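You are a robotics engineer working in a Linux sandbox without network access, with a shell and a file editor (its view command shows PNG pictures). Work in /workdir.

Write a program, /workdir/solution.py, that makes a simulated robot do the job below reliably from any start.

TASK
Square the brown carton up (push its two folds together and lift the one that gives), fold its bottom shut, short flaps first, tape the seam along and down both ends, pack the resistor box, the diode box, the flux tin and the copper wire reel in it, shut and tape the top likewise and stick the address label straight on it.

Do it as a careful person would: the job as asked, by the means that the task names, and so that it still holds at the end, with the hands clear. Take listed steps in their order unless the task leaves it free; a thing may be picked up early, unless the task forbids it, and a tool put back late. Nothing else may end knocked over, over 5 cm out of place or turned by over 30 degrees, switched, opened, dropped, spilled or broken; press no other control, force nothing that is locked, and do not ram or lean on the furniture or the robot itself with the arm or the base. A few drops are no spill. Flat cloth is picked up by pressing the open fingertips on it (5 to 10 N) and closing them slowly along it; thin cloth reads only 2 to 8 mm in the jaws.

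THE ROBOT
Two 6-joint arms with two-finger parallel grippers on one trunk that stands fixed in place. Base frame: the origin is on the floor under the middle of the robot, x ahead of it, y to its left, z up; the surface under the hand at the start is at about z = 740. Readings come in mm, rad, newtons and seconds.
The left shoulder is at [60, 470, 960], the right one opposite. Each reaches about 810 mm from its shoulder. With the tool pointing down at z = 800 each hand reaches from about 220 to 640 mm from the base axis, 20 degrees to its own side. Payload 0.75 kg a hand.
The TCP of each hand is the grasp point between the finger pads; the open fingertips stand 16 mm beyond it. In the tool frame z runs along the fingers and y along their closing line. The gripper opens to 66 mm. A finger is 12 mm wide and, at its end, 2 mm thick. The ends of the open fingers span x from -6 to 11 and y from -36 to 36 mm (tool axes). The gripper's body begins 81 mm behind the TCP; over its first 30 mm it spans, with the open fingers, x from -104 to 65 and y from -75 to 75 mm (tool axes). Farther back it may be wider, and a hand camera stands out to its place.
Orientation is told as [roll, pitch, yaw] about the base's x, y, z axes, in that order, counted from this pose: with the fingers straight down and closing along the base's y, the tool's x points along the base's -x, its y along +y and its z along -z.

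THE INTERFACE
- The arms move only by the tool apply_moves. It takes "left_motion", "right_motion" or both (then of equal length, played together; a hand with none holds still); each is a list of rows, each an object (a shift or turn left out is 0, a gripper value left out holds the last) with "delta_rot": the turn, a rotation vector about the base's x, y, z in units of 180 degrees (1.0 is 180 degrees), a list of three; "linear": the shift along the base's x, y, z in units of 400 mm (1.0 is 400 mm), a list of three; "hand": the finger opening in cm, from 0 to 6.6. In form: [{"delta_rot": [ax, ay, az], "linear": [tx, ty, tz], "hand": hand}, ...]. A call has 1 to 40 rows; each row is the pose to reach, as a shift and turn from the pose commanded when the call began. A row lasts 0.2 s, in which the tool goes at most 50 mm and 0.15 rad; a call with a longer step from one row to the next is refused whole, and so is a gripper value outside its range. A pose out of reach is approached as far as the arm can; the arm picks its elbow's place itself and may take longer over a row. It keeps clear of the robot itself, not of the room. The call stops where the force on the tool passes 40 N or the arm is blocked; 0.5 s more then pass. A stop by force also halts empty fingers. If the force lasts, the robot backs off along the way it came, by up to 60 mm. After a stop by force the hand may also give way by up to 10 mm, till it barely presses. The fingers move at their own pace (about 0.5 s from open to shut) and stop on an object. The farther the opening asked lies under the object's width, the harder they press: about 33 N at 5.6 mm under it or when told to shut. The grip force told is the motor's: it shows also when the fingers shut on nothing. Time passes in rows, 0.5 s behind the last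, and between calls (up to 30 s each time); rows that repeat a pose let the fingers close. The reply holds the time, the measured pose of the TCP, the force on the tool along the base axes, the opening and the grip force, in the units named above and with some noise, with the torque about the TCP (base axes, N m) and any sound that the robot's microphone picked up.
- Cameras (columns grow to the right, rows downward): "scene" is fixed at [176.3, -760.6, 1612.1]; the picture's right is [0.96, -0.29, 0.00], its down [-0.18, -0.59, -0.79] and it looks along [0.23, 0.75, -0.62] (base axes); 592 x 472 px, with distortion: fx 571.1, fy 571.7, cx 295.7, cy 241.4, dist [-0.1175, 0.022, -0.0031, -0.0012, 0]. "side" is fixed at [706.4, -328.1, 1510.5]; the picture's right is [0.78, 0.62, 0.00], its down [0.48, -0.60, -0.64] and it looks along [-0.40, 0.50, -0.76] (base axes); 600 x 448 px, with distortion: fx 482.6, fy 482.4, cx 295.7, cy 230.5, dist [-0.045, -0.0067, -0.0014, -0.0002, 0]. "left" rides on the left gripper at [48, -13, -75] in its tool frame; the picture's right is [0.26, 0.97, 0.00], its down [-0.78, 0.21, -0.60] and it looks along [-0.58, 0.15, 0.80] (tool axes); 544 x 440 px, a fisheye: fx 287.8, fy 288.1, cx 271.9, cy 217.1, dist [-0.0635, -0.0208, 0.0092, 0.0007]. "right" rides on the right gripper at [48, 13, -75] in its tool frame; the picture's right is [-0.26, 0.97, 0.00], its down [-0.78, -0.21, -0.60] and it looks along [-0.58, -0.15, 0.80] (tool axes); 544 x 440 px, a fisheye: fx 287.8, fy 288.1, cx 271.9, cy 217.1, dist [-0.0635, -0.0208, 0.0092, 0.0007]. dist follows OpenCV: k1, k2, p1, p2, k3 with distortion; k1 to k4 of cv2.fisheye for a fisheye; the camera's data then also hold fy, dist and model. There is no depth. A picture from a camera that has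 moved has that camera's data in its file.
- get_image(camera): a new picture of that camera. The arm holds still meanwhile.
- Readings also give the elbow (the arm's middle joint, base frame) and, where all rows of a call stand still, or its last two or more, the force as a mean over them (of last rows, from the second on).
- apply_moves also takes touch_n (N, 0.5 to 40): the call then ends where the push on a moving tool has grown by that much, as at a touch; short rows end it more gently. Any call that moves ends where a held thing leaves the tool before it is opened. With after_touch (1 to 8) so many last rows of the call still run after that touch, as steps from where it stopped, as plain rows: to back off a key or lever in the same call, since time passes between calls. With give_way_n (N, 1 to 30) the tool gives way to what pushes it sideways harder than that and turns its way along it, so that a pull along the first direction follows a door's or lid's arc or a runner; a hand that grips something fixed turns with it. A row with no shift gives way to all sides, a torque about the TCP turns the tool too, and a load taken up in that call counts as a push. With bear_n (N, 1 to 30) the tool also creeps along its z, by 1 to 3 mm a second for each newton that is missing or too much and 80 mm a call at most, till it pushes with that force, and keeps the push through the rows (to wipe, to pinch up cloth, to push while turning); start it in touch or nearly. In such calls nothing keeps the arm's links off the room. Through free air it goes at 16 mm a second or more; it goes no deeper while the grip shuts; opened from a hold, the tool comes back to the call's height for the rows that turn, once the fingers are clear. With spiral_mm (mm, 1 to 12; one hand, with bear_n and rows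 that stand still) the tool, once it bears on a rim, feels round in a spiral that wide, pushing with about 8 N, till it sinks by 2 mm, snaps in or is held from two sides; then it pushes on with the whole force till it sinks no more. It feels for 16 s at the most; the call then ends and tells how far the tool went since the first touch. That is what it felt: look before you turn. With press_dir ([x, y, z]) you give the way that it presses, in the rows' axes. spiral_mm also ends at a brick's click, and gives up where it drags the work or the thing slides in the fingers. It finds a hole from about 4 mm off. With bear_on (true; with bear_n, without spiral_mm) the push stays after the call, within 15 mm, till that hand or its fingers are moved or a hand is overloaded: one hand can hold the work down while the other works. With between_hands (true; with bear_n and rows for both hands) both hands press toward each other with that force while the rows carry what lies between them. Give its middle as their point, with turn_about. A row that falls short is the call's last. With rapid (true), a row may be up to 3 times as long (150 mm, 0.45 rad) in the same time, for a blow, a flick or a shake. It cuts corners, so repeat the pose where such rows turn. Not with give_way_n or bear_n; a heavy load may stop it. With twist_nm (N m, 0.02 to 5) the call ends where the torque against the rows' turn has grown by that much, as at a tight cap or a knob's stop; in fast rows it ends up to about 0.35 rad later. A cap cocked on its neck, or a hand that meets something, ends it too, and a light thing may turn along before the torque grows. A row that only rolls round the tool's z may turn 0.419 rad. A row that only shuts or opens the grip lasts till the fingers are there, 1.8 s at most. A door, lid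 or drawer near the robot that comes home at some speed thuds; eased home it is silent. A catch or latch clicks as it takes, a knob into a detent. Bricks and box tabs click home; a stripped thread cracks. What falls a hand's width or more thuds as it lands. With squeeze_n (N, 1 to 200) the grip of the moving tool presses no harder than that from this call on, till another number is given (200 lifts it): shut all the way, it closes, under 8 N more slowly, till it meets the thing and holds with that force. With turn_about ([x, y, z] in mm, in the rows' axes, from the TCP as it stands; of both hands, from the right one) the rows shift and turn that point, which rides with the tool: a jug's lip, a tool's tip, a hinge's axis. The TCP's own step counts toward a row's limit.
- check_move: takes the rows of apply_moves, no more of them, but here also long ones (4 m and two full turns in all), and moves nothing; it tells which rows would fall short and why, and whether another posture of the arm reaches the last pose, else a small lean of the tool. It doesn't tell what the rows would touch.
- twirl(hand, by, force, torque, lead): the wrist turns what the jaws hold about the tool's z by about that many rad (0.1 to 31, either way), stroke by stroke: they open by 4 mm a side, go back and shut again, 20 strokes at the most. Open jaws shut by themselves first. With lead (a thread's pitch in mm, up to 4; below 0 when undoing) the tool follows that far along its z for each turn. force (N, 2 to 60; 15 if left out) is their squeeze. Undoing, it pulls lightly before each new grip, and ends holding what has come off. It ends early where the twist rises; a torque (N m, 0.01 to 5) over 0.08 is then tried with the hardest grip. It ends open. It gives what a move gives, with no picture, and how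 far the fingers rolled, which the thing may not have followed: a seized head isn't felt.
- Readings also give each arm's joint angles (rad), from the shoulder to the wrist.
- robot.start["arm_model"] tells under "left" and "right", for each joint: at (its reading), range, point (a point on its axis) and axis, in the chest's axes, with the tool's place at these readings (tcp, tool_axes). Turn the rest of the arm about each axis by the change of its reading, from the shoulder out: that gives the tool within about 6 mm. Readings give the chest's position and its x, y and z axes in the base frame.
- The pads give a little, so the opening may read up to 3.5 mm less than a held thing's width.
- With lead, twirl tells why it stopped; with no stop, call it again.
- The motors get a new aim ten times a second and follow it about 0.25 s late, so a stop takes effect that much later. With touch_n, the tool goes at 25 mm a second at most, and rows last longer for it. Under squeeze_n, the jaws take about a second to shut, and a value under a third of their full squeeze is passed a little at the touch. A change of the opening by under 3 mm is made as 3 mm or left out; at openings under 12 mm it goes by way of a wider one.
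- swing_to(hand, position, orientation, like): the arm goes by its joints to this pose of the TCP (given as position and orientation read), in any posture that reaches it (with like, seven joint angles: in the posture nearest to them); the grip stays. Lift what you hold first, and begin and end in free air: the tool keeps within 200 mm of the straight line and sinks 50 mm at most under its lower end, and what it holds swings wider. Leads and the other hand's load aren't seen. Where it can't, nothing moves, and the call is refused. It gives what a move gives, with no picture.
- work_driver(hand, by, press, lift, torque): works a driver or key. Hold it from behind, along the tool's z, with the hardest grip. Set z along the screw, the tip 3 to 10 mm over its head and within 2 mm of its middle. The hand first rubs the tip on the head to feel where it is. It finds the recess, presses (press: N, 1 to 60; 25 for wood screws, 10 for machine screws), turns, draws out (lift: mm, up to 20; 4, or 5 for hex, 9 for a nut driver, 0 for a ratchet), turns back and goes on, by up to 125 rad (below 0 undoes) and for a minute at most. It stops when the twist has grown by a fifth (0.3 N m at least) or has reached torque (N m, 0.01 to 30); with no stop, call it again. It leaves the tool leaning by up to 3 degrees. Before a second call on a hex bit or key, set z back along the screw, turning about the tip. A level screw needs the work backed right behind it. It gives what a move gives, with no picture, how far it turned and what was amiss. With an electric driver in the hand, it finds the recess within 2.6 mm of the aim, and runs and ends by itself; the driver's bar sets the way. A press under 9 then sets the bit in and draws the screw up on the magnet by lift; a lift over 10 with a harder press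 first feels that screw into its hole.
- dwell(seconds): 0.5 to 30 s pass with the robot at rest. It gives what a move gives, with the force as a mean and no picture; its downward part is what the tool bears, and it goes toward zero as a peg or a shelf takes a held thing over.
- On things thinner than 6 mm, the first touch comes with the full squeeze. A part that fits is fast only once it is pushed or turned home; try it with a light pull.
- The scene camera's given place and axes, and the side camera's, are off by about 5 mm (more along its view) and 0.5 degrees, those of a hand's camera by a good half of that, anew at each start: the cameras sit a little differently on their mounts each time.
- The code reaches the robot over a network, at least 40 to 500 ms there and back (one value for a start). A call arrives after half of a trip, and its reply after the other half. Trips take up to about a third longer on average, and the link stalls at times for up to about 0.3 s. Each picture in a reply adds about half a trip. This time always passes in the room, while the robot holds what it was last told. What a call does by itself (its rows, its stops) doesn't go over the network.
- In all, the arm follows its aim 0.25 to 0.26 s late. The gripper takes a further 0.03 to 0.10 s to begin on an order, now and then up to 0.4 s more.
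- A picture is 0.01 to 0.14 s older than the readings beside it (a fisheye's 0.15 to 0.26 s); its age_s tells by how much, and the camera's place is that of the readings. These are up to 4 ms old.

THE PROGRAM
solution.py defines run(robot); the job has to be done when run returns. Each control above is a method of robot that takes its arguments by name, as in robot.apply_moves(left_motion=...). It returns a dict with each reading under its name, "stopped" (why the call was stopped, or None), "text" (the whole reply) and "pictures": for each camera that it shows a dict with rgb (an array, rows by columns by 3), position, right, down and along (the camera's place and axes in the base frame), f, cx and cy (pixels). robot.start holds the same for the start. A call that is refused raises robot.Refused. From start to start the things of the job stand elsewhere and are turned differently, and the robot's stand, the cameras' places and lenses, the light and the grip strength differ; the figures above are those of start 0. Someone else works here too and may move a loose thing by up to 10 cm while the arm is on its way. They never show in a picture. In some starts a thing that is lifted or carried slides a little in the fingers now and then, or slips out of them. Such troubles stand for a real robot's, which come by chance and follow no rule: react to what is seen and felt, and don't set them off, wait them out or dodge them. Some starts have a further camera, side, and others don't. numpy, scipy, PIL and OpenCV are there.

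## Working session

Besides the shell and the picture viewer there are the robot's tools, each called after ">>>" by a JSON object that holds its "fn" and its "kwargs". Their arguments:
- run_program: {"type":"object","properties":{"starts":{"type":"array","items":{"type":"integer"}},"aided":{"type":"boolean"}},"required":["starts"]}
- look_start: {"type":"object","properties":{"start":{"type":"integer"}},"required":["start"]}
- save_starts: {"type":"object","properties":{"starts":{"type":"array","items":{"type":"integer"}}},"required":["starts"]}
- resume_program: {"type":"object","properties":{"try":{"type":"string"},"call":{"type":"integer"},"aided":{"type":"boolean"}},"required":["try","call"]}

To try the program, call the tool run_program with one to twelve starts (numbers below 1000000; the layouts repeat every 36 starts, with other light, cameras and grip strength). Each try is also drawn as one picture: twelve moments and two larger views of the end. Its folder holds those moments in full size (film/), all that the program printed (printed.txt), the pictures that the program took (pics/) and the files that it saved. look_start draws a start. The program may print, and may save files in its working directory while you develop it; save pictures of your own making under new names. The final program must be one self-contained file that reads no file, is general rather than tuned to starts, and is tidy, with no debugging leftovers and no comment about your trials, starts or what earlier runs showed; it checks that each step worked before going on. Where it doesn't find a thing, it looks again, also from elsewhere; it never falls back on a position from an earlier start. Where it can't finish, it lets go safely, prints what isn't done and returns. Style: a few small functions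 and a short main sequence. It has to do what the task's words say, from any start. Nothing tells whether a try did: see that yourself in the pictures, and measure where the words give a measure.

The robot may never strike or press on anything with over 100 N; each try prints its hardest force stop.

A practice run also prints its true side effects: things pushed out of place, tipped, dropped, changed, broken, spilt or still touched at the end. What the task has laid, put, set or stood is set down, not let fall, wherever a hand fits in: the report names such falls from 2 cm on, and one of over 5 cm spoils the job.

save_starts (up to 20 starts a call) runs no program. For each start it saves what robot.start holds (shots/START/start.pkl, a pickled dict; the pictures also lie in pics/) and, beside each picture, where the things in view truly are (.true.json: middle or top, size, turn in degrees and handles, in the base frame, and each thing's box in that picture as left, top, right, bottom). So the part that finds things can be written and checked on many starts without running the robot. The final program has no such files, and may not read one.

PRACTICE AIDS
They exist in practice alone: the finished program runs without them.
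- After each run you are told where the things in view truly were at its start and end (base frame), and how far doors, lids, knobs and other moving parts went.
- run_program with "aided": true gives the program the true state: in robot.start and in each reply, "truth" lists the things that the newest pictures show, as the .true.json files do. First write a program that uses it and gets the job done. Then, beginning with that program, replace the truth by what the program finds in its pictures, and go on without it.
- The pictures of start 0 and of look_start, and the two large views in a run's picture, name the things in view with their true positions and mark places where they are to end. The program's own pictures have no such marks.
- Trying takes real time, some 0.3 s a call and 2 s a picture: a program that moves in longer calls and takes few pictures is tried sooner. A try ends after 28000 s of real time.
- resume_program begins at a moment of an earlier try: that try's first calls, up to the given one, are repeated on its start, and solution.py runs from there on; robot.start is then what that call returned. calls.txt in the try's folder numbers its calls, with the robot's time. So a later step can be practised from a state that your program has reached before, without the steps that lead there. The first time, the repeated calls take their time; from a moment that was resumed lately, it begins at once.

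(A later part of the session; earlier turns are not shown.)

```bash
cd /workdir && sed -n 1,470p src/p4_steps.py
```

```text
# ---------------------------------------------------------------- steps that check themselves

def require(condition, complaint):
    if not condition:
        raise Setback(complaint)


def withdraw(g):
    """Put back the tape gun or a good if one is held, let go of all else and lift both hands clear."""
    for act in (put_gun_back, put_good_back, release, release):
        try:
            act(g)
        except Setback as why:
            print(f'while letting go: {why}')


def release(g):
    g.carton, g.survey = g.carton and g.carton.shifted(), None
    g.holding.clear()
    for arm in g.arms.values():
        arm.anchor()
        arm.weight = 0
        if arm.gauge()(arm.q) < 10:
            arm.grip(min(OPEN, arm.width() + 15))
            p, R = arm.goal
            arm.go((p - 35 * R[:, 2] + 5 * Z, R), (p - 50 * R[:, 2] + 60 * Z, R), mm=10)
        if arm.q[4] < 0:
            arm.rise(980)
            arm.swing(REST[arm.hand], 1)


def step(name, tries=3):
    """Make a function a step of the job, which is begun afresh after a setback."""
    def decorate(act):
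        def attempt(g, *arguments):
            for _ in range(tries):
                try:
                    return act(g, *arguments)
                except Setback as why:
                    print(f'{name.format(*arguments)}: {why}')
                    withdraw(g)
            raise Unfinished(name.format(*arguments))
        return attempt
    return decorate


@step('calibrate the arms')
def calibrate(g):
    views = []
    for hand, poses in CALIBRATION.items():
        for pose in poses:
            g.travel({hand: (vec(*pose[:3]), aim(*pose[3:]))}, OPEN)
            views.append(photograph(g.arms[hand]))
    errors, share = fit_errors(views)
    require(share > 0.25, 'the pictures do not agree')
    for arm, error in zip(g.arms.values(), errors):
        own = [view for view in views if view.hand == arm.hand]
        arm.offsets, arm.mount = np.split(error, 2)
        arm.blind = blind_spots(own)
        arm.table = table_colour(own, arm.blind)
        arm.anchor()


# ---------------------------------------------------------------- the goods

def grasp(good, heading, tilt):
    """The pose that takes a good from above, across its width, toward its far end."""
    length, width, height = good.shape['size']
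    ahead = turn(Z, heading) @ ((length - width) / 3 + 5, 0, height / 2 - 14)
    return at(good.p + ahead, aim(heading, tilt))


def behind(pose):
    """Where the hand looks at what it is to take with this pose."""
    return pose[0] - 110 * pose[1][:, 2] + 10 * Z, pose[1]


def fixtures(g):
    """The label, with the space under it, and its feeder."""
    return [block_of(g.label.shifted(x, 0, -38, size=size)) for x, size in ((0, (114, 76, 76)), (26, (120, 118, 76)))]


def obstacles(g, name):
    return [block_of(g.known[other]) for other in g.known if other != name] + fixtures(g) + g.blocks


def best_grasp(hand, good, blocks):
    """The clearance and the heading and tilt of the grasp that has the most room."""
    length, width, _ = good.shape['size']

    def room(heading, tilt):
        pose = grasp(good, heading, tilt)
        reach = min(leeway(inverse(hand, near)) for near in (pose, raised(pose, 110), behind(pose)))
        balls = np.vstack([hand_balls(pose, min(OPEN, width + 18)), hand_balls(behind(pose)) + (0, 0, 0, -10)])
        return min(clearance(balls, blocks), 12, 400 * reach - 24)

    headings = good.yaw + np.arange(0, 360, 180 if length > width else 15)
    ways = [(room(*way), *way) for way in itertools.product(headings, (12, 20, 28, 36))]
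    return max(ways, key=lambda way: way[0] - abs(way[2] - 20) / 8)


def slide(arm, start, end, force):
    """Press the fingertips on a thing and slide it over the table."""
    way = end[0] - start[0]
    arm.rig.travel({arm.hand: raised(start, 105)}, 20)
    arm.go(raised(start, 20), exact=True)
    arm.go(start, push=-force * Z, mm=5, hold=1)
    arm.go(end, push=force * (0.4 * way / max(norm(way), 20) - Z), mm=8, rad=0.04, hold=1)
    arm.shift(z=100, push=(0, 0, 0))


def draw_out(g, name):
    """Slide a good away from the label if the open fingers would brush that."""
    good, label = g.known[name], g.label
    if max(best_grasp(hand, good, fixtures(g))[0] for hand in HANDS) < 4:
        top = good.point(0, 0, good.shape['size'][2] / 2 - 2)
        hand, R = max(((hand, aim(label.yaw - 45 * SIDE[hand], 14)) for hand in HANDS),
                      key=lambda way: leeway(inverse(way[0], at(top, way[1]))))
        slide(g.arms[hand], at(top, R), at(top - 35 * label.R[:, 0], R), 6)
        g.survey = None
        find_good(g, name)


def straddle(arm, pose):
    """Lower the open fingers round a good. If one comes down on something, try a little to either side."""
    aside = 0
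    for _ in range(3):
        goal = pose[0] + aside * pose[1][:, 1], pose[1]
        arm.go(raised(goal, 35), exact=True)
        arm.go(goal, mm=12)
        if arm.error()[2] > -9:
            return arm.rig.settle(arm.hand)
        aside = -aside or np.copysign(6, -arm.error()[:3] @ pose[1][:, 1])
    raise Setback('a finger comes down on it')


def pick(g, arm, name):
    """Lift a good, after a last look from just above it."""
    least = min(0, best_grasp(arm.hand, g.known[name], obstacles(g, name))[0]) - 4
    for _ in range(3):
        before = g.known[name]
        room, heading, tilt = best_grasp(arm.hand, before, obstacles(g, name))
        require(room > least, 'it has been moved to where this hand cannot take it')
        g.travel({arm.hand: behind(grasp(before, heading, tilt))}, OPEN)
        good = find_good(g, name, arm)
        swung = (good.yaw - before.yaw + 90) % 180 - 90
        if norm(good.p - before.p) < 15 and abs(swung) < 12:
            break
    else:
        raise Setback('it does not stay in its place')
    pose, width = grasp(good, heading + swung, tilt), good.shape['size'][1]
    g.survey = None
    arm.go(raised(pose, 80), width=min(OPEN, width + 18))
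    straddle(arm, pose)
    arm.grip(0)
    require(abs(arm.width() - width) < 6, 'it is not in the fingers')
    g.taken = arm, pose
    arm.go(raised(pose, 110))


def set_down(arm, pose, above):
    arm.travel(raised(pose, above), mm=25)
    arm.go(raised(pose, 45), exact=True)
    arm.go(raised(pose, 1), mm=8, hold=1)
    arm.rig.taken = None
    arm.grip(min(OPEN, arm.width() + 11), hold=3)
    arm.go(raised(pose, 40), mm=10)
    arm.go(raised(pose, above))


def put_good_back(g):
    if g.taken:
        (arm, pose), g.taken = g.taken, None
        if arm.width() > 20:
            arm.rise(950)
            set_down(arm, pose, 110)


def flat_spot(g):
    """Where the flat carton is opened: as far left as the tape gun leaves room for a finger."""
    return Place((368, min(g.gun.p[1] - 280, 288), 745), 0)


def in_the_way(g, points):
    """Whether any point lies under the flat carton, the finger at its right fold or the standing carton."""
    x, y = (points - flat_spot(g).point(0, -185, 0))[:, :2].T
    corner = 46 + 0.3 * abs(points[:, 0] - 342)
    return np.any(((y > -12) | (abs(x) < 22) & (y > -62) | (points[:, 1] > corner)) & (x < 185))


def is_awkward(g, name):
    """Whether a good is in the way, or hard to take for the left hand, which is to pack it."""
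    good = g.known[name]
    return in_the_way(g, outline(good, 0)) or best_grasp(LEFT, good, fixtures(g))[0] < 0


def parking_spot(g, hands, good, toward, others):
    """A hand and the free spot nearest to a point where it can put a good and the left hand can take it."""
    spots = [Place(g.corner + (x, y, good.p[2]), yaw, **good.shape) for x in range(32, 360, 7)
             for y in range(32, 330, 7) for yaw in (-90, -60, -120, -30, 0, 30)]
    for spot in sorted(spots, key=lambda spot: norm(spot.p[:2] - toward) + abs(spot.yaw + 80) / 8):
        rim = np.vstack([outline(spot, 5), spot.p])
        balls = np.c_[rim, np.zeros(len(rim))]
        if ((rim > g.corner).all() and not in_the_way(g, rim) and clearance(balls, others) > 3
                and clearance(balls, g.blocks) > 20 and best_grasp(LEFT, spot, fixtures(g))[0] > 5):
            for hand in hands:
                if best_grasp(hand, spot, others)[0] > 0:
                    return hand, spot
    return None, None


@step('move the {} out of the way')
def park(g, name, toward=None):
    """Returns False if there is no room for the good as yet."""
    find_goods(g)
    draw_out(g, name)
    good, others = g.known[name], obstacles(g, name)
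    room = {hand: min(best_grasp(hand, good, others)[0], 4) for hand in HANDS}
    hands = [hand for hand in HANDS if room[hand] > max(room.values()) - 2]
    hand, spot = parking_spot(g, hands, good, toward or (good.p[0], -150), others)
    if spot and (norm(spot.p - good.p) > 8 or is_awkward(g, name)):
        pick(g, g.arms[hand], name)
        set_down(g.arms[hand], grasp(spot, *best_grasp(hand, spot, others)[1:]), 110)
        require(norm(find_good(g, name).p - spot.p) < 15, 'it is not where it was put')
    return bool(spot)


@step('find the things')
def find_things(g):
    g.gun_home = find_gun(g)
    find_carton(g)
    find_label(g)
    g.corner = np.min([find_good(g, name).p for name in GOODS], axis=0) * (1, 1, 0) - (48, 50, 0)


def clear_table(g):
    """Park the goods that are in the way, and move the others closer together if they need the room."""
    find_things(g)
    for toward in ((480, -150), (480, -20), (280, -150), (480, -150)):
        for other in sorted(GOODS, key=lambda name: norm(g.known[name].p[:2] - toward)):
            if all([park(g, name) for name in GOODS if is_awkward(g, name)]):
                return
            park(g, other, toward)
    raise Unfinished('make room for the carton')


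# ---------------------------------------------------------------- squaring up

def drag(g, flat, goal):
    """Slide the flat carton under pressing fingertips, so far off its middle that it also turns."""
    def turn_left(y):
        lever, way = flat.R @ (0, y, 0), goal.point(0, y, 0) - flat.point(0, y, 0)
        return abs(goal.yaw - flat.yaw - np.cross(lever, way)[2] / 500)

    y = min(range(-140, 141, 10), key=turn_left)
    slide(g.left, flat.pose((0, y, 3), aim(0, 0)), goal.pose((0, y, 3), aim(0, 0)), 10)
    g.carton = goal.shifted(**flat.shape)


def lay_ready(g):
    for _ in range(5):
        flat, goal = find_carton(g), flat_spot(g)
        x, y, _ = goal.local(flat.p)
        if abs(x) < 14 and abs(y) < 8 and abs(flat.yaw) < 5:
            return flat
        drag(g, flat, goal)
    raise Setback('the flat carton does not slide into place')


def fold_cage(floor, hand, y, z, tilt=30, heading=85, grip=9.5):
    """Fingertips a little apart: the rear one is on the table when the front one meets the fold's hinge."""
    if hand == LEFT:
        return floor.pose((0, y, z + 4), aim(-90, tilt - 2, -90), vec(3, -5, 16))
    return floor.pose((0, y, z + 9.5), aim(heading, tilt, 90), vec(3, grip, 16))


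def cage_folds(g, floor):
    """Feel for the table beside both folds and close in on them. Returns each hand's own floor."""
    def cages(out, left, right):
        return {hand: fold_cage(floors[hand], hand, SIDE[hand] * (185 + out), up)
                for hand, up in zip(HANDS, (left, right))}

    def feel(axis):
        for hand, pose in cages(0, 0, 0).items():
            floors[hand] = floors[hand].shifted(*(g.arms[hand].tip() - pose[0] - pose[1] @ TIP) @ floor.R * axis)

    floors = dict.fromkeys(HANDS, floor)
    g.travel(cages(15, 105, 105))
    g.go(cages(12, 20, 20), width={LEFT: 5, RIGHT: 15}, exact=True)
    g.left.push = g.right.push = -4 * Z
    g.go(cages(10, -3, -8), mm=5, hold=1)
    feel(Z)
    for narrower in (12, 9, 9):
        g.left.push, g.right.push = floor.R @ (0, -7, -2), floor.R @ (0, 7, -4)
        g.go(cages(6, -1, -3), cages(-4, -1, -3), mm=4, hold=2)
        if norm(g.left.tip() - g.right.tip()) > 372:
            feel(Y)
            return floors
        g.left.push = g.right.push = -2 * Z
        g.go(cages(14, 0, 0), cages(14, 6, 6), mm=5)
        g.go(cages(12, 6, 6), cages(10, -1, -4), width={LEFT: None, RIGHT: narrower}, mm=4, hold=2)
    raise Setback('a fingertip slides over its fold')


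def press_folds(g, floors, lift, shear, force, left_tilt=30):
    """Push the folds together along their diagonal, the right one lifted. Returns what is short of it."""
    diagonal = norm(vec(220 + 150 * cos(shear), 150 * sin(shear)))
    span = np.sqrt(diagonal ** 2 - lift ** 2)
    along = floors[LEFT].R @ (0, -span, lift) * force / diagonal
    g.left.push, g.right.push = along * (1, 1, 0), -along * (1, 1, 0.5)
    g.go({LEFT: fold_cage(floors[LEFT], LEFT, span - 185, 2 * (lift > 50), left_tilt),
          RIGHT: fold_cage(floors[RIGHT], RIGHT, -185, lift)}, mm=8, hold=1)
    return (g.right.error() - g.left.error())[:3] @ floors[LEFT].R[:, 1]


def pop(g, floors):
    """Lift the right fold and push till the carton gives and stands square."""
    for lift, shear, force in ((24, 2, 4), (24, 2, 10), (24, 2, 14), (24, 2, 19), (45, 18, 10)):
        require(press_folds(g, floors, lift, shear, force) > -13, 'a finger has slipped off its fold')
    require(press_folds(g, floors, 72, 29, 6) < 7, 'neither fold gives')
    for way in ((105, 47, 4, 30), (127, 62, 3, 30), (140, 75, 3, 38), (142, 87, 3, 47)):
        press_folds(g, floors, *way)


def overfold(g, floor):
    """Lead the right fold over the top to the creases' stop and ease it back."""
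    def arc(shear, up=0):
        return fold_cage(floor, RIGHT, -182 - 150 * cos(shear), 150 * sin(shear) - 13 + up,
                         np.interp(shear, (90, 135), (30, 46)), np.interp(shear, (90, 135), (85, 68)),
                         np.interp(shear, (110, 135), (9.5, 3)))

    g.right.go(arc(90), push=(0, 2, -10), hold=1)
    p, R = g.left.goal
    g.left.go((p + (0, 30, 30), R), (p + (0, 75, 200), R), push=(0, 0, 0))
    for shear in (100, 110, 120, 128, 135, 138):
        g.right.go(arc(shear), push=(0, 3, np.interp(shear, (100, 135), (-10, -4))), mm=8)
    g.right.go(*[arc(shear, up) for shear, up in ((125, 6), (110, 9), (100, 10), (90, 12), (82, 12))],
               push=(0, 0, 0), mm=6)
    g.right.shift(-10, -30, 40)


@step('square the carton up')
def square_up(g):
    if find_carton(g).shape['shear'] > 72:
        return
    flat = lay_ready(g)
    floors = cage_folds(g, flat.shifted(z=TABLE - flat.p[2]))
    g.carton = flat.shifted(3, -50, 73, shear=83)
    pop(g, floors)
    overfold(g, floors[RIGHT])
    require(find_carton(g).shape['shear'] > 72, 'it has sprung back')


def stand_up(g, grip, slant, goal, swivel):
    """Take the upper flap that points at the robot and stand the carton up by it, clear of the label, at the goal."""
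    box = g.carton
    jaws = turn(Z, slant) @ np.array([Y, Z, X]).T

    def pose(pitch, along, round_by, lift=15):
        middle = box.p + (goal.p - box.p) * along + Y * np.interp(pitch, (0, 20, 75, 90), (0, 30, 45, 0))
        middle[2] = TABLE + lift + (box.p[2] - TABLE) * cos(pitch) + (goal.p[2] - TABLE) * sin(pitch)
        place = Place(middle, box.yaw + (goal.yaw + swivel - box.yaw) * round_by)
        return place.pose(turn(Y, pitch) @ (grip + 6 * (1 - along) * Z),
                          turn(Y, pitch) @ jaws @ turn(X, 15 * (1 - round_by)))

    p, R = pose(0, 0, 0, 0)
    before = p - 68 * turn(Z, box.yaw + slant) @ X, R
    g.travel({LEFT: raised(before, 45)}, 60)
    g.left.go(before, exact=True)
    g.left.go((p, R), mm=12, exact=True)
    g.left.grip(0)
    require(g.left.width() > 1, 'the flap is not in the fingers')
    g.left.go(*[pose(*way) for way in ((0, 0, 0), (20, 0.15, 0), (40, 0.4, 0.05), (60, 0.7, 0.25), (75, 0.9, 0.5),
                                       (85, 1, 0.75), (90, 1, 1))], mm=15, exact=True)
    g.left.go(pose(90, 1, 1, -2), mm=5, hold=1)
    g.carton = goal


# ---------------------------------------------------------------- folding the flaps

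def on_flap(box, flap, angle, off, R, radius, aside=0):
    """The tip at a radius from a flap's hinge and a distance off its outer face."""
    outward, reach, height = HINGES[flap]
    point = (outward * (reach - radius * sin(angle) + off * cos(angle)) + aside * abs(np.cross(Z, outward))
             + Z * (height + radius * cos(angle) + off * sin(angle)))
    return box.pose(point, R)


def fold(g, station, start, end, width):
    """Push flaps from one angle to another; station(angle, off) gives the hands' poses."""
    g.travel(raised(station(start, 45), 60), width)
    g.go(station(start, 45), station(start, 25), exact=True)
    g.go(*[station(angle, 5) for angle in np.linspace(start, end, 7)], mm=8, hold=10)
    g.go(station(end - 20, 10), station(70, 10), station(45, 10), mm=8)
    g.go(raised(station(30, 35), 50))


def expect(g, **flaps):
    g.carton = g.carton.shifted(**flaps)


def clamp(g, arm):
    """Hold the standing carton by the long flap on this hand's side."""
    box = beside(find_carton(g), arm.hand)
    pose = box.pose((-30, -77, 96), aim(0, 48)) if arm is g.right else box.pose((0, 77, 96), aim(0, 0))
    arm.travel(raised(pose, 70), 50)
    arm.go(raised(pose, 45), exact=True)
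    arm.go(pose, mm=12, exact=True)
    arm.grip(0)
    require(arm.width() > 1, 'the flap is not in the fingers')
    g.holding.add(arm.hand)


def unclamp(g, arm):
    arm.grip(40)
    arm.shift(z=80)
    g.holding.discard(arm.hand)


def crease(g, flap, seconds=5):
    """Straddle a short flap and its wall and squeeze, so that the flap stays down."""
    box, end = g.carton, HINGES[flap][0][0]

    def pose(inward, z):
        return box.pose((end * (109.5 - inward), -22, 47 + z), aim(-90, 10))

    g.travel({LEFT: pose(12, 100)}, OPEN)
    g.left.go(pose(12, 55), exact=True)
    g.left.go(pose(8, 10), pose(3, -27), mm=10, hold=1)
    with contextlib.suppress(Setback):
        g.left.grip(10, hold=5)
    g.wait(seconds)
    g.left.go(pose(3, -27), width=OPEN, hold=3)
    g.left.go(pose(8, 0), pose(10, 25), mm=5)
    g.left.go(pose(10, 100))
    expect(g, **{flap: 94})


@step('stand the carton on its top flaps')
def stand_on_top(g):
    if find_carton(g).shape['lie'] == 'lying':
        stand_up(g, vec(-100, -25, 77), 15, carton_at((382, 186, 866), 32, shear=79), 90)
        g.holding.add(LEFT)
    require(find_carton(g).shape['lie'] == 'standing', 'it has slipped back')


@step('push the short bottom flaps in')
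def push_shorts_singly(g):
    """The open tube would shear, so one hand holds a long flap while the other pushes."""
    if find_carton(g).shape['near'] < 42:
        if LEFT not in g.holding:
            clamp(g, g.left)
        box = beside(g.carton, LEFT)
        fold(g, lambda angle, off: {RIGHT: on_flap(box, 'near', angle, off, aim(20, 50), 58, 50)}, 0, 120, 0)
        g.carton = box.shifted(-4, near=60, shear=87)
        require(find_carton(g).shape['near'] > 42, 'the near one springs back')
    clamp(g, g.right)
    if LEFT in g.holding:
        unclamp(g, g.left)
    expect(g)
    if find_carton(g).shape['far'] < 42:
        box = beside(g.carton, RIGHT)
        fold(g, lambda angle, off: {LEFT: on_flap(box, 'far', angle, off, aim(-90, 20), 58, -48)}, 0, 105, 0)
        expect(g, far=55)
        require(find_carton(g).shape['far'] > 42, 'the far one springs back')
    crease(g, 'far')
    unclamp(g, g.right)
```

```bash
cd /workdir && sed -n 471,930p src/p4_steps.py; cat src/p5_main.py
```

```text
def push_shorts(g, box):
    def station(angle, off):
        radius = np.interp(angle, (0, 60, 100), (62, 58, 48))
        return {LEFT: on_flap(box, 'far', angle, off, aim(0, -10), radius),
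                RIGHT: on_flap(box, 'near', angle, off, aim(28, 60), radius)}

    fold(g, station, min(box.shape['near'], box.shape['far']), 108, 0)
    expect(g, near=max(56, box.shape['near']), far=max(56, box.shape['far']))


@step('fold the short flaps', tries=4)
def fold_shorts(g):
    box = find_carton(g)
    if min(box.shape['near'], box.shape['far']) < 45:
        push_shorts(g, box)
    for seconds, flap in itertools.product((5, 30), ('far', 'near')):
        if find_carton(g).shape[flap] < 87:
            crease(g, flap, seconds)
    box = find_carton(g)
    require(min(box.shape['near'], box.shape['far']) > 82, 'they spring back')


@step('fold the long flaps')
def fold_longs(g):
    box = find_carton(g)

    def station(angle, off):
        radius = np.interp(angle, (0, 90), (62, 46))
        return {LEFT: on_flap(box, 'left', angle, off, aim(-90, 28), radius, -45),
                RIGHT: on_flap(box, 'right', angle, off, aim(62, 62), radius, -45)}

    fold(g, station, min(box.shape['left'], box.shape['right']), 100, 60)
    expect(g, left=47, right=47)
    box = find_carton(g)
    require(min(box.shape['left'], box.shape['right']) > 38, 'they spring back')


# ---------------------------------------------------------------- moving the carton about

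def on_wall(hand, box, roll, lean, inward):
    """Both fingertips on a long wall, their line rolled in it, the tool leaning up off its normal."""
    R = turn(Y, roll) @ aim(-90 * SIDE[hand], 90 - lean)
    return box.pose((0, SIDE[hand] * (79 - inward + 5.5 * sin(lean)), 0), R, vec(3.5, 0, 16))


def squeeze(g, box, force):
    g.left.push, g.right.push = -force * box.R[:, 1], force * box.R[:, 1]


def sidestep(box, y, yaw):
    """The carton moved square to its long walls till its middle is at y, and turned."""
    way = turn(Z, (box.yaw + yaw) / 2) @ Y
    return Place(box.p + way * (y - box.p[1]) / way[1], yaw, **box.shape)


def shove(g, box, goal):
    """Push the carton to the right by its left wall."""
    def pose(place, inward):
        return raised(on_wall(LEFT, place, 0, 50, inward), 10)

    g.travel({LEFT: raised(pose(box, -35), 90)}, OPEN)
    g.left.go(pose(box, -20), exact=True)
    g.left.go(pose(box, 0), pose(goal, 0), mm=7, hold=1)
    g.left.go(pose(goal, -25), raised(pose(goal, -40), 90), mm=15)
    g.carton = goal


def steer(g, box, goal):
    """Lead the carton between both hands."""
    def station(place, inward, up=10):
        return raised({LEFT: on_wall(LEFT, place, 15, 50, inward),
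                       RIGHT: on_wall(RIGHT, place, -place.yaw, 50, inward)}, up)

    g.travel(station(box, -35, 100), OPEN)
    g.go(station(box, -20), exact=True)
    squeeze(g, box, 3)
    g.go(station(box, 1), station(goal, 1), mm=6, rad=0.04, hold=1)
    squeeze(g, box, 0)
    g.go(station(goal, -25), station(goal, -45, 110), mm=15)
    g.carton = goal


def sweep(g, box, goal, wall, side):
    """Push the carton to one side by a wall at that y, reaching down from above."""
    def pose(place, back, z):
        R = aim(-90, -8 if side > 0 else 20)
        return place.pose((0, wall - side * back, z), R, vec(9 if side > 0 else -2, 0, 16))

    g.travel({LEFT: pose(box, 30, 150)}, OPEN)
    g.left.go(pose(box, 22, 70), exact=True)
    g.left.go(pose(box, 16, 28), pose(box, 0, 28), pose(goal, 0, 28), mm=9, hold=1)
    g.left.go(pose(goal, 22, 40), pose(goal, 30, 150), mm=15)
    g.carton = goal


def nudge(g, box, way):
    """Push the carton along its length by an end wall."""
    end = -np.sign(way)

    def pose(out, z):
        return box.pose((end * (114 + out), 0, z), aim(90 + 90 * end, 15), vec(-2, 0, 16))

    g.travel({LEFT: pose(35, 140)}, OPEN)
    g.left.go(pose(20, 60), exact=True)
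    g.left.go(pose(14, 15), pose(0, 15), pose(-abs(way), 15), mm=8, hold=1)
    g.left.go(pose(25 - abs(way), 30), pose(40 - abs(way), 140), mm=15)
    g.carton = box.shifted(way)


@step('set the carton straight', tries=4)
def line_up(g):
    box = find_carton(g)
    if box.p[1] > 215:
        shove(g, box, sidestep(box, 195, box.yaw))
        box = find_carton(g)
    ahead = sidestep(box, 186, 35).p[0] - 378
    if abs(ahead) > 11:
        nudge(g, box, -ahead * cos((box.yaw + 35) / 2))
        box = find_carton(g)
    if abs(box.p[1] - 186) > 10 or abs(box.yaw - 35) > 4:
        steer(g, box, sidestep(box, 186, 35))
        box = find_carton(g)
    require(abs(box.p[1] - 186) < 14 and abs(box.yaw - 35) < 6, 'it does not follow')


@step('tip the carton over')
def tip_over(g):
    """Pinch the carton by its long walls and roll it onto an end wall, its open top to the robot."""
    box = find_carton(g)
    if box.shape['lie'] == 'on end':
        return
    if abs(box.yaw) > 6:
        steer(g, box, sidestep(box, 200, 0))
    box = find_carton(g).shifted(-20, 0, 14)
    keys = np.array([(*box.p, box.yaw, 0), (*box.p + 20 * Z, box.yaw, 0), (410, 200, 962, 0, 10),
                     (410, 200, 962, 0, 75), (410, 200, 910, 0, 90), (410, 200, 872, 0, 90)])

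    def station(key, inward, up=0):
        return {hand: on_wall(hand, Place(key[:3] + up * Z, key[3]), key[4], 5 - key[4] / 18, inward)
                for hand in HANDS}

    g.travel(station(keys[0], -30))
    g.go(station(keys[0], -12), width={LEFT: OPEN, RIGHT: 0}, hold=2, exact=True)
    squeeze(g, box, 8)
    g.go(station(keys[0], 3), mm=4, hold=2)
    g.go(*[station(a + (b - a) * t, 3) for a, b in zip(keys, keys[1:]) for t in (1 / 3, 2 / 3, 1)],
         mm=8, rad=0.06, hold=1)
    squeeze(g, box, 0)
    g.carton = carton_at((396, 200, 854), 0, lie='on end', closed=True, shear=87)
    g.go(station(keys[-1], -15), mm=4)
    g.go(station(keys[-1], -60, 160))
    require(find_carton(g).shape['lie'] == 'on end', 'it has slipped back')


@step('stand the carton on its bottom')
def stand_on_bottom(g):
    if find_carton(g).shape['lie'] == 'on end':
        stand_up(g, vec(-96, 0, 112), 10, carton_at((385, 182, 792.5), 32, closed=True, shear=92), 0)
        unclamp(g, g.left)
    require(find_carton(g).shape['lie'] == 'standing', 'it has slipped back')


# ---------------------------------------------------------------- packing

@step('open the long flaps wide')
def splay(g):
    box = find_carton(g)

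    def station(angle, off):
        return {LEFT: on_flap(box, 'left', angle, -off, aim(0, -10), 56),
                RIGHT: on_flap(box, 'right', angle, -off, aim(5, 45), 56)}

    start = max(box.shape['left'], box.shape['right'])
    g.travel(raised(station(start, 28), 70), 0)
    g.go(raised(station(start, 28), 35), exact=True)
    g.go(station(start, 25), *[station(angle, 3) for angle in np.linspace(start, -100, 11)], mm=6, hold=10)
    g.go(station(-70, 8), station(-50, 8), raised(station(-40, 20), 70), mm=10)
    expect(g, left=-50, right=-50)
    box = find_carton(g)
    require(max(box.shape['left'], box.shape['right']) < -40, 'they spring back')


@step('move the open carton')
def haul(g, y, yaw):
    box = find_carton(g)
    side = np.sign(y - box.p[1])
    sweep(g, box, sidestep(box, y, yaw), 75 * side, side)
    require(abs(find_carton(g).p[1] - y) < 15, 'it does not follow')


# Each good's place along the carton, out of the short flaps' sweep, and the long wall that it goes to.
SLOTS = dict(zip(GOODS, ((-34, -1), (34, -1), (-40, 1), (27, 1))))


def pack(g, name):
    (length, width, height), (x, side), box = GOODS[name], SLOTS[name], find_carton(g)
    pick(g, g.left, name)
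    g.left.rise(955)
    tip = x, side * (76 - length / 2 + (length - width) / 3), 748 + height - 14 - box.p[2]
    set_down(g.left, box.pose(tip, turn(Y, -10 * np.sign(x)) @ aim(90 * side - 12 * (side > 0), 20)), 190)
    expect(g)


@step('pack the goods', tries=6)
def pack_goods(g):
    def room(name):
        return min(best_grasp(LEFT, g.known[name], obstacles(g, name))[0], 2)

    while unpacked(g):
        find_goods(g)
        name = max(g.known, key=room)
        if room(name) < 0:
            park(g, name)
        pack(g, name)


def pack_all(g):
    splay(g)
    haul(g, 285, 5)
    pack_goods(g)
    haul(g, 184, 30)


# ---------------------------------------------------------------- taping

def hold_down(g, box):
    """Press both long flaps shut with the right hand's open fingertips."""
    pose = box.pose((-20, 0, 55), aim(25, 45), vec(7, 0, 16))
    g.travel({RIGHT: raised(pose, 80)}, 65)
    g.right.go(raised(pose, 55), exact=True)
    g.right.go(raised(pose, 2), mm=8)
    g.right.go(raised(pose, -3), push=(0, 0, -14), hold=3)
    g.holding.add(RIGHT)
    expect(g, left=90, right=90)


def gun_arc(gun):
    """The poses that raise the gun on its nose. If it lies on its face, the hand is spun round."""
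    face = gun.shape['face']
    return [gun.pose(vec(138, -19 * face, -29) + turn(Y, slope) @ (-226, 0, 37),
                     aim(0, np.interp(slope, (10, 50), (0, 20)), 90 - 90 * face), np.zeros(3))
            for slope in (0, 10, 20, 30, 40, 50, 60, 68)]


def can_raise(g, gun):
    """Whether the gun lies flat, with room for the hand between the wall and the carton."""
    arc, wall = gun_arc(gun), (g.gun_home.p + 190 * Y, np.eye(3), vec(900, 100, 900))
    q = [inverse(LEFT, pose) for pose in arc]
    return (gun.shape['face'] and min(map(leeway, q)) > 0 and np.ptp(q, axis=0).max() < 3
            and min(clearance(hand_balls(pose, 45), [wall] + g.blocks) for pose in arc) > 0)


def reach_gun(g):
    """Find the gun. If it has fallen badly, slide it out by the top of its roll or push it off its edge."""
    home, R = g.gun_home.p, aim(-90, -25)
    for x, y in ((40, -55), (40, -65), (70, -85), (0, -100), (110, -70), (40, -65)):
        gun = find_gun(g)
        if can_raise(g, gun):
            return gun
        spot, way, force = gun.point(39, 0, 25 if gun.shape['face'] else 60), (home + (x, y, 0) - gun.p) * (1, 1, 0), 8
        if not gun.shape['face'] and spot[1] < home[1]:
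            spot, way, force = gun.point(39, 46, 42), -90 * gun.R[:, 1], 0
        slide(g.left, at(spot, R), at(spot + way, R), force)
        g.gun = Place(gun.p + way, gun.yaw)
    raise Unfinished('pick the fallen tape gun up')


def take_gun(g):
    """Grip the handle, raise the gun on its nose and let it swing in the jaws till it hangs down."""
    arm, ((p, R), *arc) = g.left, gun_arc(reach_gun(g))
    g.travel({LEFT: (p + (0, -20, 168), R)}, 45)
    arm.go(raised((p, R), 29), exact=True)
    arm.go((p, R), mm=10, exact=True)
    arm.grip(0)
    require(17 < arm.width() < 27, 'the handle is not in the fingers')
    arm.weight = 3
    arm.go(*arc, mm=15)
    arm.weight, g.grip = 4.5, hanging(88)
    turning = joint_path([inverse(LEFT, raised(arc[-1], 50)), inverse(LEFT, (vec(480, 500, 1100), aim(-15, 20)))], 0.3)
    arm.go(raised(arc[-1], 50), *[forward(LEFT, q) for q in turning], (vec(440, 400, 1190), aim(-55, 35)), mm=20)
    tilt = 56
    for _ in range(4):
        arm.go((vec(440, 400, 1200), aim(-55, tilt)), mm=20, hold=2)
        arm.go((vec(470, 380, 1190), aim(-63, tilt - 24)), mm=20, exact=True)
        angle = find_gun_in_hand(g)[0]
        if angle > 118:
            return
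        tilt += min(123 - angle, 12)
    raise Setback('the tape gun does not swing round')


def put_gun_back(g):
    """Set the gun on its nose and lay it down where it was first taken from."""
    arm, home = g.left, g.gun_home
    if g.grip is None or arm.width() < 15:
        g.grip = None
        return
    with contextlib.suppress(Setback):
        arm.rise(1000, g.grip[1])
    g.gun = home
    arm.go((vec(440, 400, 1190), aim(-45, g.grip[0] - 87)), mm=20)
    with contextlib.suppress(Setback):
        find_gun_in_hand(g)
    angle, roller = g.grip
    reach, steep = gun_axes(angle).T @ (roller - TIP), max(76, angle - 47)

    def pose(slope, up=0):
        tip = vec(160, -51, up - 29) + turn(Y, slope) @ (vec(-11, 0, 29) - reach)
        return home.pose(np.maximum(tip, (-200, -200, -20)), aim(0, (angle - steep) * min(1, slope / 60)))

    arm.go(pose(steep, 100), pose(steep, 25), mm=20, exact=True)
    arm.weight = 1
    arm.go(pose(steep, -4), mm=6, hold=2)
    arm.go(*[pose(slope, -4 * (slope > 40)) for slope in (70, 60, 50, 35, 20, 10, 0)], mm=8, hold=1)
    arm.weight, g.grip = 0, None
    arm.grip(45)
    arm.shift(0, -10, 150)


def is_home(g):
    with contextlib.suppress(Setback):
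        gun, home = find_gun(g), g.gun_home
        return gun.shape == home.shape and norm(gun.p - home.p) < 30 and abs(gun.yaw - home.yaw) < 18
    return False


@step('put the tape gun back')
def return_gun(g):
    put_gun_back(g)
    if not is_home(g):
        take_gun(g)
        put_gun_back(g)
        require(is_home(g), 'it is not where it was')


def roll_tape(g, box):
    """One pass: up the far wall, along the seam and down the near wall, then cut."""
    arm, top = g.left, box.shifted(z=55)

    def pose(x, z, lean, y=0):
        """The roller's place from the middle of the top, and the gun's lean."""
        angle, roller = g.grip
        return top.pose((x, y, z), turn(Y, lean) @ np.array([-Z, X, -Y]).T @ gun_axes(angle).T, roller)

    def roll(*points, **options):
        g.sounds = ''
        arm.go(*[pose(*point) for point in points], **options)
        return g.sounds.count('rip')

    def roll_wall(end, lean, heights, rips):
        """Press harder each time till the tape is heard; the gun yields, so the roller runs 20 mm lower than told."""
        for depth in (44, 54, 64):
            rips -= roll(*[(end * (125 - depth), z + 20, lean) for z in heights], mm=3.5, hold=2)
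            if rips <= 0:
                return

    arm.lever = g.grip[1]
    roll((145, 20, 17, 100), (140, -35, 17, 45), (135, -50, 17), mm=20, exact=True)
    find_gun_in_hand(g)
    roll((120, -52, 17), mm=5)
    roll_wall(1, 17, (-58, -58, -58, -8), 3)
    roll((90, 30, 15), (84, 31, 14), (74, 18, 14), mm=3.5, hold=1)
    laid = roll((72, 9, 14), push=(0, 0, -10), mm=4, hold=3) + roll((30, 9, 10), mm=5, hold=1)
    require(laid >= 2, 'the tape does not catch')
    side = top.pose((-20, -60, 0), aim(55, 48))
    g.right.shift(z=25, push=(0, 0, 0))
    g.right.go(raised(side, 25), width=20, exact=True)
    g.right.go(raised(side, 2), mm=6)
    g.right.go(raised(side, -3), push=(0, 0, -16), hold=3)
    roll((-40, 9, -5), (-112, 9, -18), mm=5, hold=1)
    roll((-122, 16, -30), (-138, 8, -56), push=(0, 0, 0), mm=5, hold=1)
    roll((-138, -5, -56), exact=True)
    find_gun_in_hand(g)
    roll((-120, -5, -56), mm=4)
    roll_wall(-1, -56, (-14, -14, -14, -56), 1)
    roll((-105, -48, -38), mm=4, rad=0.04, hold=2)
    roll((-150, -45, -38), mm=5, hold=1)
    roll((-160, 35, -33), mm=8)
    roll((-140, 85, -20, 40), mm=15)
    arm.lever = TIP


@step('tape the seam', tries=5)
def tape(g):
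    if g.carton.shape['left'] == 90 and not len(untaped(g)):
        return
    line_up(g)
    hold_down(g, g.carton)
    box = find_carton(g)
    take_gun(g)
    roll_tape(g, box)
    g.right.shift(0, -30, 60, push=(0, 0, 0))
    g.holding.clear()
    g.right.travel(REST[RIGHT])
    try:
        return_gun(g)
    except Unfinished as what:
        print(f'Not done: {what}.')
    expect(g)
    require(not len(untaped(g)), 'the tape does not cover the seam and both ends')


def shut(g):
    fold_shorts(g)
    fold_longs(g)
    tape(g)


# ---------------------------------------------------------------- the label

def label_pose(label, back=0, x=0, z=0):
    """The right hand's flat pinch on the free end of a label, at a slant to its length."""
    slant, tilt = label.shape['slant'], np.interp(z, (70, 100), (20, 10))
    return label.pose((x - 42 - back * cos(slant), -15 - back * sin(slant), z), turn(Y, tilt) @ aim(slant, 90, -90))


def take_label(g, label):
    g.travel({})
    g.right.swing(label_pose(label, 64, 0, 120), -1)
    g.right.go(label_pose(label, 53, 0, 15), width=24, exact=True)
    g.right.go(label_pose(label, 31, 0, 3), mm=6, exact=True)
    g.right.go(label_pose(label), mm=5, exact=True)
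    g.right.grip(0)
    g.right.go(*[label_pose(label, 0, x, z) for x, z in ((-5, 8), (-12, 25), (-25, 50), (-40, 90), (-40, 130))], mm=6)


def lay_label(g, spot):
    """Lower the label till its far end sticks, hold that down, let go and press the near end."""
    def finger(x, z):
        return spot.pose((x, 0, z), aim(-80, 10))

    g.right.go(label_pose(spot, 0, 12, 95), label_pose(spot, 0, 12, 70), exact=True)
    g.right.go(*[label_pose(spot, 0, x, z) for x, z in ((12, 55), (8, 40), (4, 25), (1, 12), (0, 8))], mm=4, hold=1)
    g.left.travel(finger(25, 100), 40)
    g.left.go(finger(25, 25), exact=True)
    g.left.go(finger(25, -2), push=(0, 0, -8), mm=5, hold=3)
    g.right.grip(12)
    g.right.go(label_pose(spot, 39, 0, 8), mm=4)
    g.right.go(label_pose(spot, 108, 0, 60), label_pose(spot, 135, 0, 140))
    g.left.go(finger(25, 15), finger(-35, 15), push=(0, 0, 0))
    g.left.go(finger(-35, -2), push=(0, 0, -8), mm=5, hold=3)
    g.left.go(finger(-35, 100), push=(0, 0, 0))
    g.right.swing(REST[RIGHT], 1)


@step('stick the label on')
def stick_label(g):
    box, label = find_carton(g), find_label(g)
    slant = min(45, np.interp(label.p[1], (-40, 40), (17, 45)) - label.yaw)
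    take_label(g, label.shifted(slant=slant))
    lay_label(g, box.shifted(0, -32, 54, slant=slant))
    if abs(find_stuck_label(g).yaw - box.yaw) > 8:
        raise Unfinished('stick the label on straight')


# ---------------------------------------------------------------- the job

JOB = (calibrate, clear_table, square_up, stand_on_top, push_shorts_singly, shut, tip_over, stand_on_bottom,
       pack_all, shut, stick_label)


def run(robot):
    g = Rig(robot)
    try:
        for arm in g.arms.values():
            arm.anchor()
        for stage in JOB:
            stage(g)
        g.travel({})
    except (Setback, Unfinished) as what:
        withdraw(g)
        print(f'Not done: {what}, and all that comes after it.')
```

```bash
cd /workdir && cat src/dry.py && cat src/p3c_look.py && cat mk.py
```

```text
# offline kinematic dry run: python3 src/dry.py layout [verbose]
import sys,time; sys.path.insert(0,'/workdir')
for f in ('p1_core','p2_camera','p3_find','p3b_fit','p3c_look','p4_steps','p5_main'): exec(compile(open(f'/workdir/src/{f}.py').read(),f,'exec'))
from tr import truth,start
import pickle
np.set_printoptions(precision=2,suppress=True,linewidth=170)
def where():
    f=sys._getframe(); o=[]
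    while f:
        if f.f_code.co_filename in('p4_steps','p3c_look') and f.f_code.co_name not in('attempt','<lambda>','first_found','looks'): o.append(f.f_code.co_name)
        if f.f_code.co_name=='travel' and 'travel' not in o: o.append('travel')
        f=f.f_back
    return '/'.join(o[::-1])
class Fake:
    class Refused(Exception): pass
    def __init__(s,n):
        st=start(n%36); s.q={h:np.delete(st[h+'_joint angles'],2) for h in HANDS}; s.w={h:66 for h in HANDS}; s.t=0; s.n=0; s.worst={}; s.start=s.reply(); s.T=truth(n%36); s.pics=0; rng=np.random.default_rng(n); c=rng.normal(0,5,3)*(1,1,0)*(n>35)
        for t in s.T.values():
            if 'centre' in t: t['centre']=t['centre']+c+rng.normal(0,2,3)*(1,1,0)*(n>35)
        n%=36
        T=s.T; pl=[t for k,t in T.items() if 'black banana' in k]; s.dx=50*(n in(17,24,29))-50*(n==15); s.dy=50*(n in (11,12,14,16,24,26,29,31,32))
    def reply(s):
        r=dict(stopped=None,text='heard: rip, rip',t=s.t)
        for h in HANDS:
            p,R=forward(h,s.q[h]); r.update({h+'_position':p,h+'_orientation':Rotation.from_matrix(R@DOWN).as_euler('xyz'),h+'_joint angles':np.insert(s.q[h],2,0),h+'_gripper_width':s.w[h]})
        return r
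    def note(s,k,v): key=(where(),k); s.worst[key]=min(s.worst.get(key,1e9),v)
    def check(s,hs):
        B={h:arm_balls(h,s.q[h]) for h in HANDS}; a,b=B.values(); s.note('gap',(norm(a[:,None,:3]-b[:,:3])-a[:,None,3]-b[:,3]).min()+10)
        for h in hs:
            b=B[h]; body=np.vstack([b[:15],b[17:19],b[21:]]); g=s.g
            s.note(h[0]+'lim',200*leeway(s.q[h])); s.note(h[0]+'wall',(640+s.dy-b[:,1]-b[:,3]).min()); s.note(h[0]+'card',((670+s.dx+np.maximum(b[:,2]-740,0)*.4-b[:,0])*.93-b[:,3]).min())
            s.note(h[0]+'plate',clearance(b[:-2],[(vec(0,0,700),np.eye(3),vec(150,600,133))]+BASES)); s.note(h[0]+'table',(body[:,2]-body[:,3]-740).min()); s.note(h[0]+'rear',b[23,0]+80)
            if g.label: s.note(h[0]+'feeder',clearance(b,fixtures(g)))
            goods=[block_of(p) for k,p in g.known.items() if k in GOODS]
            if goods and not any(k in where() for k in('park','pack')): s.note(h[0]+'goods',clearance(b,goods)+5)
            if g.carton and ('travel' in where() or 'label' in where() or 'pick' in where() or 'gun' in where()): s.note(h[0]+'carton',clearance(b if 'travel' in where() else body,g.blocks))
    def apply_moves(s,**m):
        s.n+=1; base={k[:-7]:forward(k[:-7],s.q[k[:-7]]) for k in m}
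        for rows in zip(*m.values()):
            for h,r in zip(base,rows):
                q=inverse(h,(base[h][0]+400*vec(*r['linear']),cv2.Rodrigues(np.pi*vec(*r['delta_rot']))[0]@base[h][1]),s.q[h][4]); s.note(h[0]+'jump',100*(.6-abs(q-s.q[h]).max())); s.q[h]=q
                if 'hand' in r: s.w[h]=max(10*r['hand'],(22 if 'gun' in where() or 'roll' in where() else 48 if 'pick' in where() else 4))
            s.t+=.2; s.check(base)
        s.t+=.8; return s.reply()
    def swing_to(s,hand,position,orientation,like): s.n+=1; s.t+=2; s.q[hand]=inverse(hand,(vec(*position),Rotation.from_euler('xyz',orientation).as_matrix()@DOWN),like[5]); return s.reply()
    def dwell(s,seconds): s.n+=1; s.t+=seconds; return s.reply()
def photograph(arm): arm.rig.robot.pics+=1; arm.rig.robot.n+=2; arm.blind=np.zeros(1,bool); return arm
def prepare(v,*a): return v
def blind_spots(v): return np.zeros(1,bool)
def table_colour(v,b): return 0
def fit_errors(v): return np.zeros((2,12)),1
def fit_good(g,name,v):
    t=g.robot.T.get(name,{'centre':[300,0,755],'yaw':90}); return g.known.get(name) or Place(t['centre'],t['yaw'],size=GOODS[name])
def fit_packed(g,n,v): return n in DONE
DONE=set(); _pack=pack
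def pack(g,n): _pack(g,n); DONE.add(n)
def fit_stuck(g,v): return g.carton
def fit_label(g,v): t=g.robot.T['address label']; return Place(t['centre'],t['yaw']+90)
def fit_gun(g,v): t=g.robot.T.get('red tape gun',{'centre':[443+g.robot.dx,550+g.robot.dy,769],'yaw':0}); return Place(t['centre'],t['yaw'],face=1)
def fit_grip(g,v): return hanging(122)
def fit_carton(g,v):
    if g.carton: return g.carton.shifted()
    t=g.robot.T['brown carton inside']; yaw=t['yaw']+90; return carton_at(vec(*t['top'][:2],745)+turn(Z,yaw)@(45,-75,0),yaw,lie='lying',shear=2)
def tape_seen(b,v): return np.ones(19,bool)
_pf=press_folds
def press_folds(*a): return 0*_pf(*a)
_cf=cage_folds
def cage_folds(g,floor):
    try: return _cf(g,floor)
    except Setback: return dict.fromkeys(HANDS,floor)
_slide=slide
def slide(arm,a,b,f):
    _slide(arm,a,b,f); g=arm.rig
    if f==6:
        n=min(g.known,key=lambda n:norm(g.known[n].p-a[0])); g.known[n]=Place(g.known[n].p+b[0]-a[0],g.known[n].yaw,**g.known[n].shape); print(' RAKE',n[0],arm.hand[0],end='')
_ps=parking_spot
LAST=[None]
def parking_spot(*a): r=_ps(*a); LAST[0]=r[1]; return r
_sd=set_down
_route=route
def route(room,a,b):
    k=_route(room,a,b)
    if 'set_down' in where():
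        h=sys._getframe(1).f_locals['self'].hand; P=np.array([forward(h,q)[0] for q in joint_path(k,.05)]); p0,p1=forward(h,a)[0],P[-1]; L=np.linspace(p0,p1,40); d=norm(P[:,None,:2]-L[:,:2]).min(1).max()
        if d>45: print(' DETOUR',where()[-14:-9],int(d),end='')
    return k
def set_down(arm,p,above):
    _sd(arm,p,above); g=arm.rig
    if above==110: g.known[next(n for n in GOODS if GOODS[n]==LAST[0].shape['size'])]=LAST[0]
_park=park
def park(g,name,*x):
    b=g.known[name]; r=_park(g,name,*x); a=g.known[name]
    if a is not b or not r: print(' ',name[0],'%d,%d'%tuple(b.p[:2]),'>%d,%d,%d'%(*a.p[:2],a.yaw) if r else 'NOROOM',end='')
    return r
_Rig=Rig
def Rig(robot): robot.g=_Rig(robot); return robot.g
def rooms(g):
    o=[]; g.carton=carton_at((355,285,792.5),5,closed=True,left=-50,right=-50)
    while g.known:
        r,n=max((best_grasp(LEFT,g.known[n],obstacles(g,n))[0],n) for n in GOODS if n in g.known); o.append('%s%d%s'%(n[0],r,'WAY'*int(in_the_way(g,outline(g.known[n],0))))); del g.known[n]
    print(' |',*o,end='')
if len(sys.argv)>2 and sys.argv[2]=='park': JOB=JOB[1:2]+(rooms,)
elif len(sys.argv)>2 and sys.argv[2]=='pack': JOB=JOB[1:2]+(lambda g:setattr(g,'carton',carton_at((345,285,792.5),5,closed=True,left=-50,right=-50)),pack_goods,lambda g:setattr(g,'carton',carton_at((378,186,792.5),35,closed=True,left=90,right=90,near=90,far=90)),stick_label)
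elif len(sys.argv)>2: JOB=JOB[1:]
for n in eval('('+sys.argv[1]+',)'):
    r=Fake(n); DONE.clear(); t=time.time(); print(n,end=''); run(r); print('  calls',r.n,'pics',r.pics,'t',round(r.t),'cpu',round(time.time()-t)); by={}
    for (w,k),v in r.worst.items():
        if v<12 and not(k.endswith('carton') and v>0): by.setdefault(w,[]).append('%s %d'%(k,v))
    for w,l in by.items(): print('     ',w,':',', '.join(l))


# ---------------------------------------------------------------- looking for things

CAMERA, CLEAR_SIGHT = vec(48, 0, -75), turn(Y, -14) @ Z


def viewpoint(arm, point, distance, heading, tilt):
    """A free pose, near the one wished for, whose camera has the point clear of the fingers."""
    room = arm.gauge()

    def pose(way):
        return at(point, aim(heading + way[0], tilt + way[1]), CAMERA + (distance + way[2]) * CLEAR_SIGHT)

    ways = itertools.product((0, -15, 15, -30, 30), (0, -10, 10, 20), (0, 50))
    return pose(max(ways, key=lambda way: min(room(inverse(arm.hand, pose(way))), 35) - norm(way) / 8))


def look(arm):
    return prepare(photograph(arm), arm.blind, arm.table)


def looks(g, sights):
    """Pictures of the free hands from their sights, and then from elsewhere, as long as asked for."""
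    for shift in (0, 30, -30):
        hands = [hand for hand in sights if hand not in g.holding]
        for hand in hands:
            point, distance, heading, tilt = sights[hand]
            pose = viewpoint(g.arms[hand], point, distance + abs(shift), heading + shift, tilt)
            g.arms[hand].travel(pose, OPEN)
        yield [look(g.arms[hand]) for hand in hands]


def first_found(name, fit, attempts):
    for views in attempts:
        place = fit(views)
        if place is not None:
            return place
    raise Setback(f'the {name} is not to be seen')


def survey(g):
    """Looks at the right part of the table; the last one serves as long as nothing is touched."""
    if g.survey:
        yield g.survey
    for g.survey in looks(g, {LEFT: (vec(480, 130, TABLE), 430, -50, 10), RIGHT: (vec(410, -20, TABLE), 380, 45, 0)}):
        yield g.survey


def find_good(g, name, arm=None):
    close = [[look(arm)]] if arm else []
    g.known[name] = first_found(name, lambda views: fit_good(g, name, views), itertools.chain(close, survey(g)))
    return g.known[name]


def find_goods(g):
    for name in g.known:
        find_good(g, name)


def unpacked(g):
    """Strike off the goods that are seen in the carton, and return the rest."""
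    views = next(looks(g, {LEFT: (find_carton(g).point(0, 0, -20), 260, -40, 0)}))
    g.known = {name: good for name, good in g.known.items() if not fit_packed(g, name, views)}
    return g.known


def find_label(g):
    """Look toward the label, and once more if it was not in the middle of the picture."""
    for _ in range(2):
        point = g.label.p if g.label else vec(555, 0, TABLE + 75)
        g.label = first_found('label', lambda views: fit_label(g, views), looks(g, {RIGHT: (point, 300, 45, 20)}))
        if norm(g.label.p - point) < 25:
            break
    return g.label


def find_stuck_label(g):
    sights = {LEFT: (g.carton.point(0, -30, 55), 270, -50, 0)}
    return first_found('label', lambda views: fit_stuck(g, views), looks(g, sights))


def find_gun(g):
    near = g.gun.p if g.gun else vec(450, 560, 770)
    attempts = (looks(g, {LEFT: (near + aside, 330, 15, 5)}) for aside in ((-45, -30, 0), (40, -140, 0)))
    g.gun = first_found('tape gun', lambda views: fit_gun(g, views), itertools.chain.from_iterable(attempts))
    return g.gun


def find_gun_in_hand(g):
    views = (prepare(photograph(g.left), g.left.blind & False, g.left.table) for _ in range(2))
    g.grip = first_found('tape gun', lambda view: fit_grip(g, view), views)
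    return g.grip


def find_carton(g):
    """Refine the carton as it is expected, unless it was seen and not touched since."""
    if g.carton is None or g.carton is not g.seen:
        point = block_of(g.carton)[0] if g.carton else vec(450, 280, TABLE)
        flat = g.carton is None or g.carton.shape['shear'] < 10
        sights = {LEFT: (point, 430, -75, 5 if flat else 25), RIGHT: (point, 450 if flat else 400, 60, 32)}
        enough = (views for views in itertools.accumulate(looks(g, sights)) if len(views) > 1)
        g.carton = g.seen = first_found('carton', lambda views: fit_carton(g, views), enough)
    return g.carton


def untaped(g):
    """The spots of the seam, from the far wall to the near one, that no picture shows tape on."""
    box, bare = find_carton(g), np.ones(len(SEAM), bool)
    sights = {LEFT: (box.point(90, 0, 40), 270, box.yaw - 150, 25), RIGHT: (box.point(-90, 0, 40), 330, 45, 35)}
    for views in itertools.islice(looks(g, sights), 2):
        bare &= ~tape_seen(box, views)
        if not bare.any():
            break
    return np.flatnonzero(bare)
# python3 mk.py [final] [stop=K] [real=carton,good] [quit] [resume=RUN:STAGE] [x=extra.py]
import sys,re,pickle,zlib,base64,glob
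o=dict(a.split('=') if '=' in a else (a,1) for a in sys.argv[1:])
P=['p1_core','p2_camera','p3_find','p3b_fit','p3c_look','p4_steps','p5_main']; rd=lambda f:open(f'/workdir/src/{f}.py').read()
s=''.join(map(rd,P))
if 'final' not in o:
    res=''
    if 'resume' in o:
        SS=[]
        for one in o['resume'].split(','):
            run,st=one.split(':')
            for d in sorted(glob.glob(f'/workdir/runs/{run}')):
                S=pickle.load(open(d+'/states.pkl','rb')).get(int(st))
                if S: SS.append(S); print('resume',d.split('/')[-1],'call',S['call'])
        res=base64.b64encode(zlib.compress(pickle.dumps(SS))).decode()
    names=[n for n in re.findall(r'^def (\w+)',rd('p4_steps')+rd('p3c_look'),re.M) if n not in('require','step','first_found','looks','survey','look')]
    real=o.get('real','all'); real='carton,good,label,gun,grip,tape,packed,stuck' if real=='all' else real
    s+=f"\nSTOP={o.get('stop',99)}; REAL={real.split(',')}; QUIT={o.get('quit',0)}; TRACE={o.get('trace',0)}; STEPNAMES={set(names)}\nRESUME='{res}'\n"+rd('dev')
    if 'x' in o: s+='\n'+rd(o['x'])
compile(s,'s','exec'); open('/workdir/solution.py','w').write(s)
```

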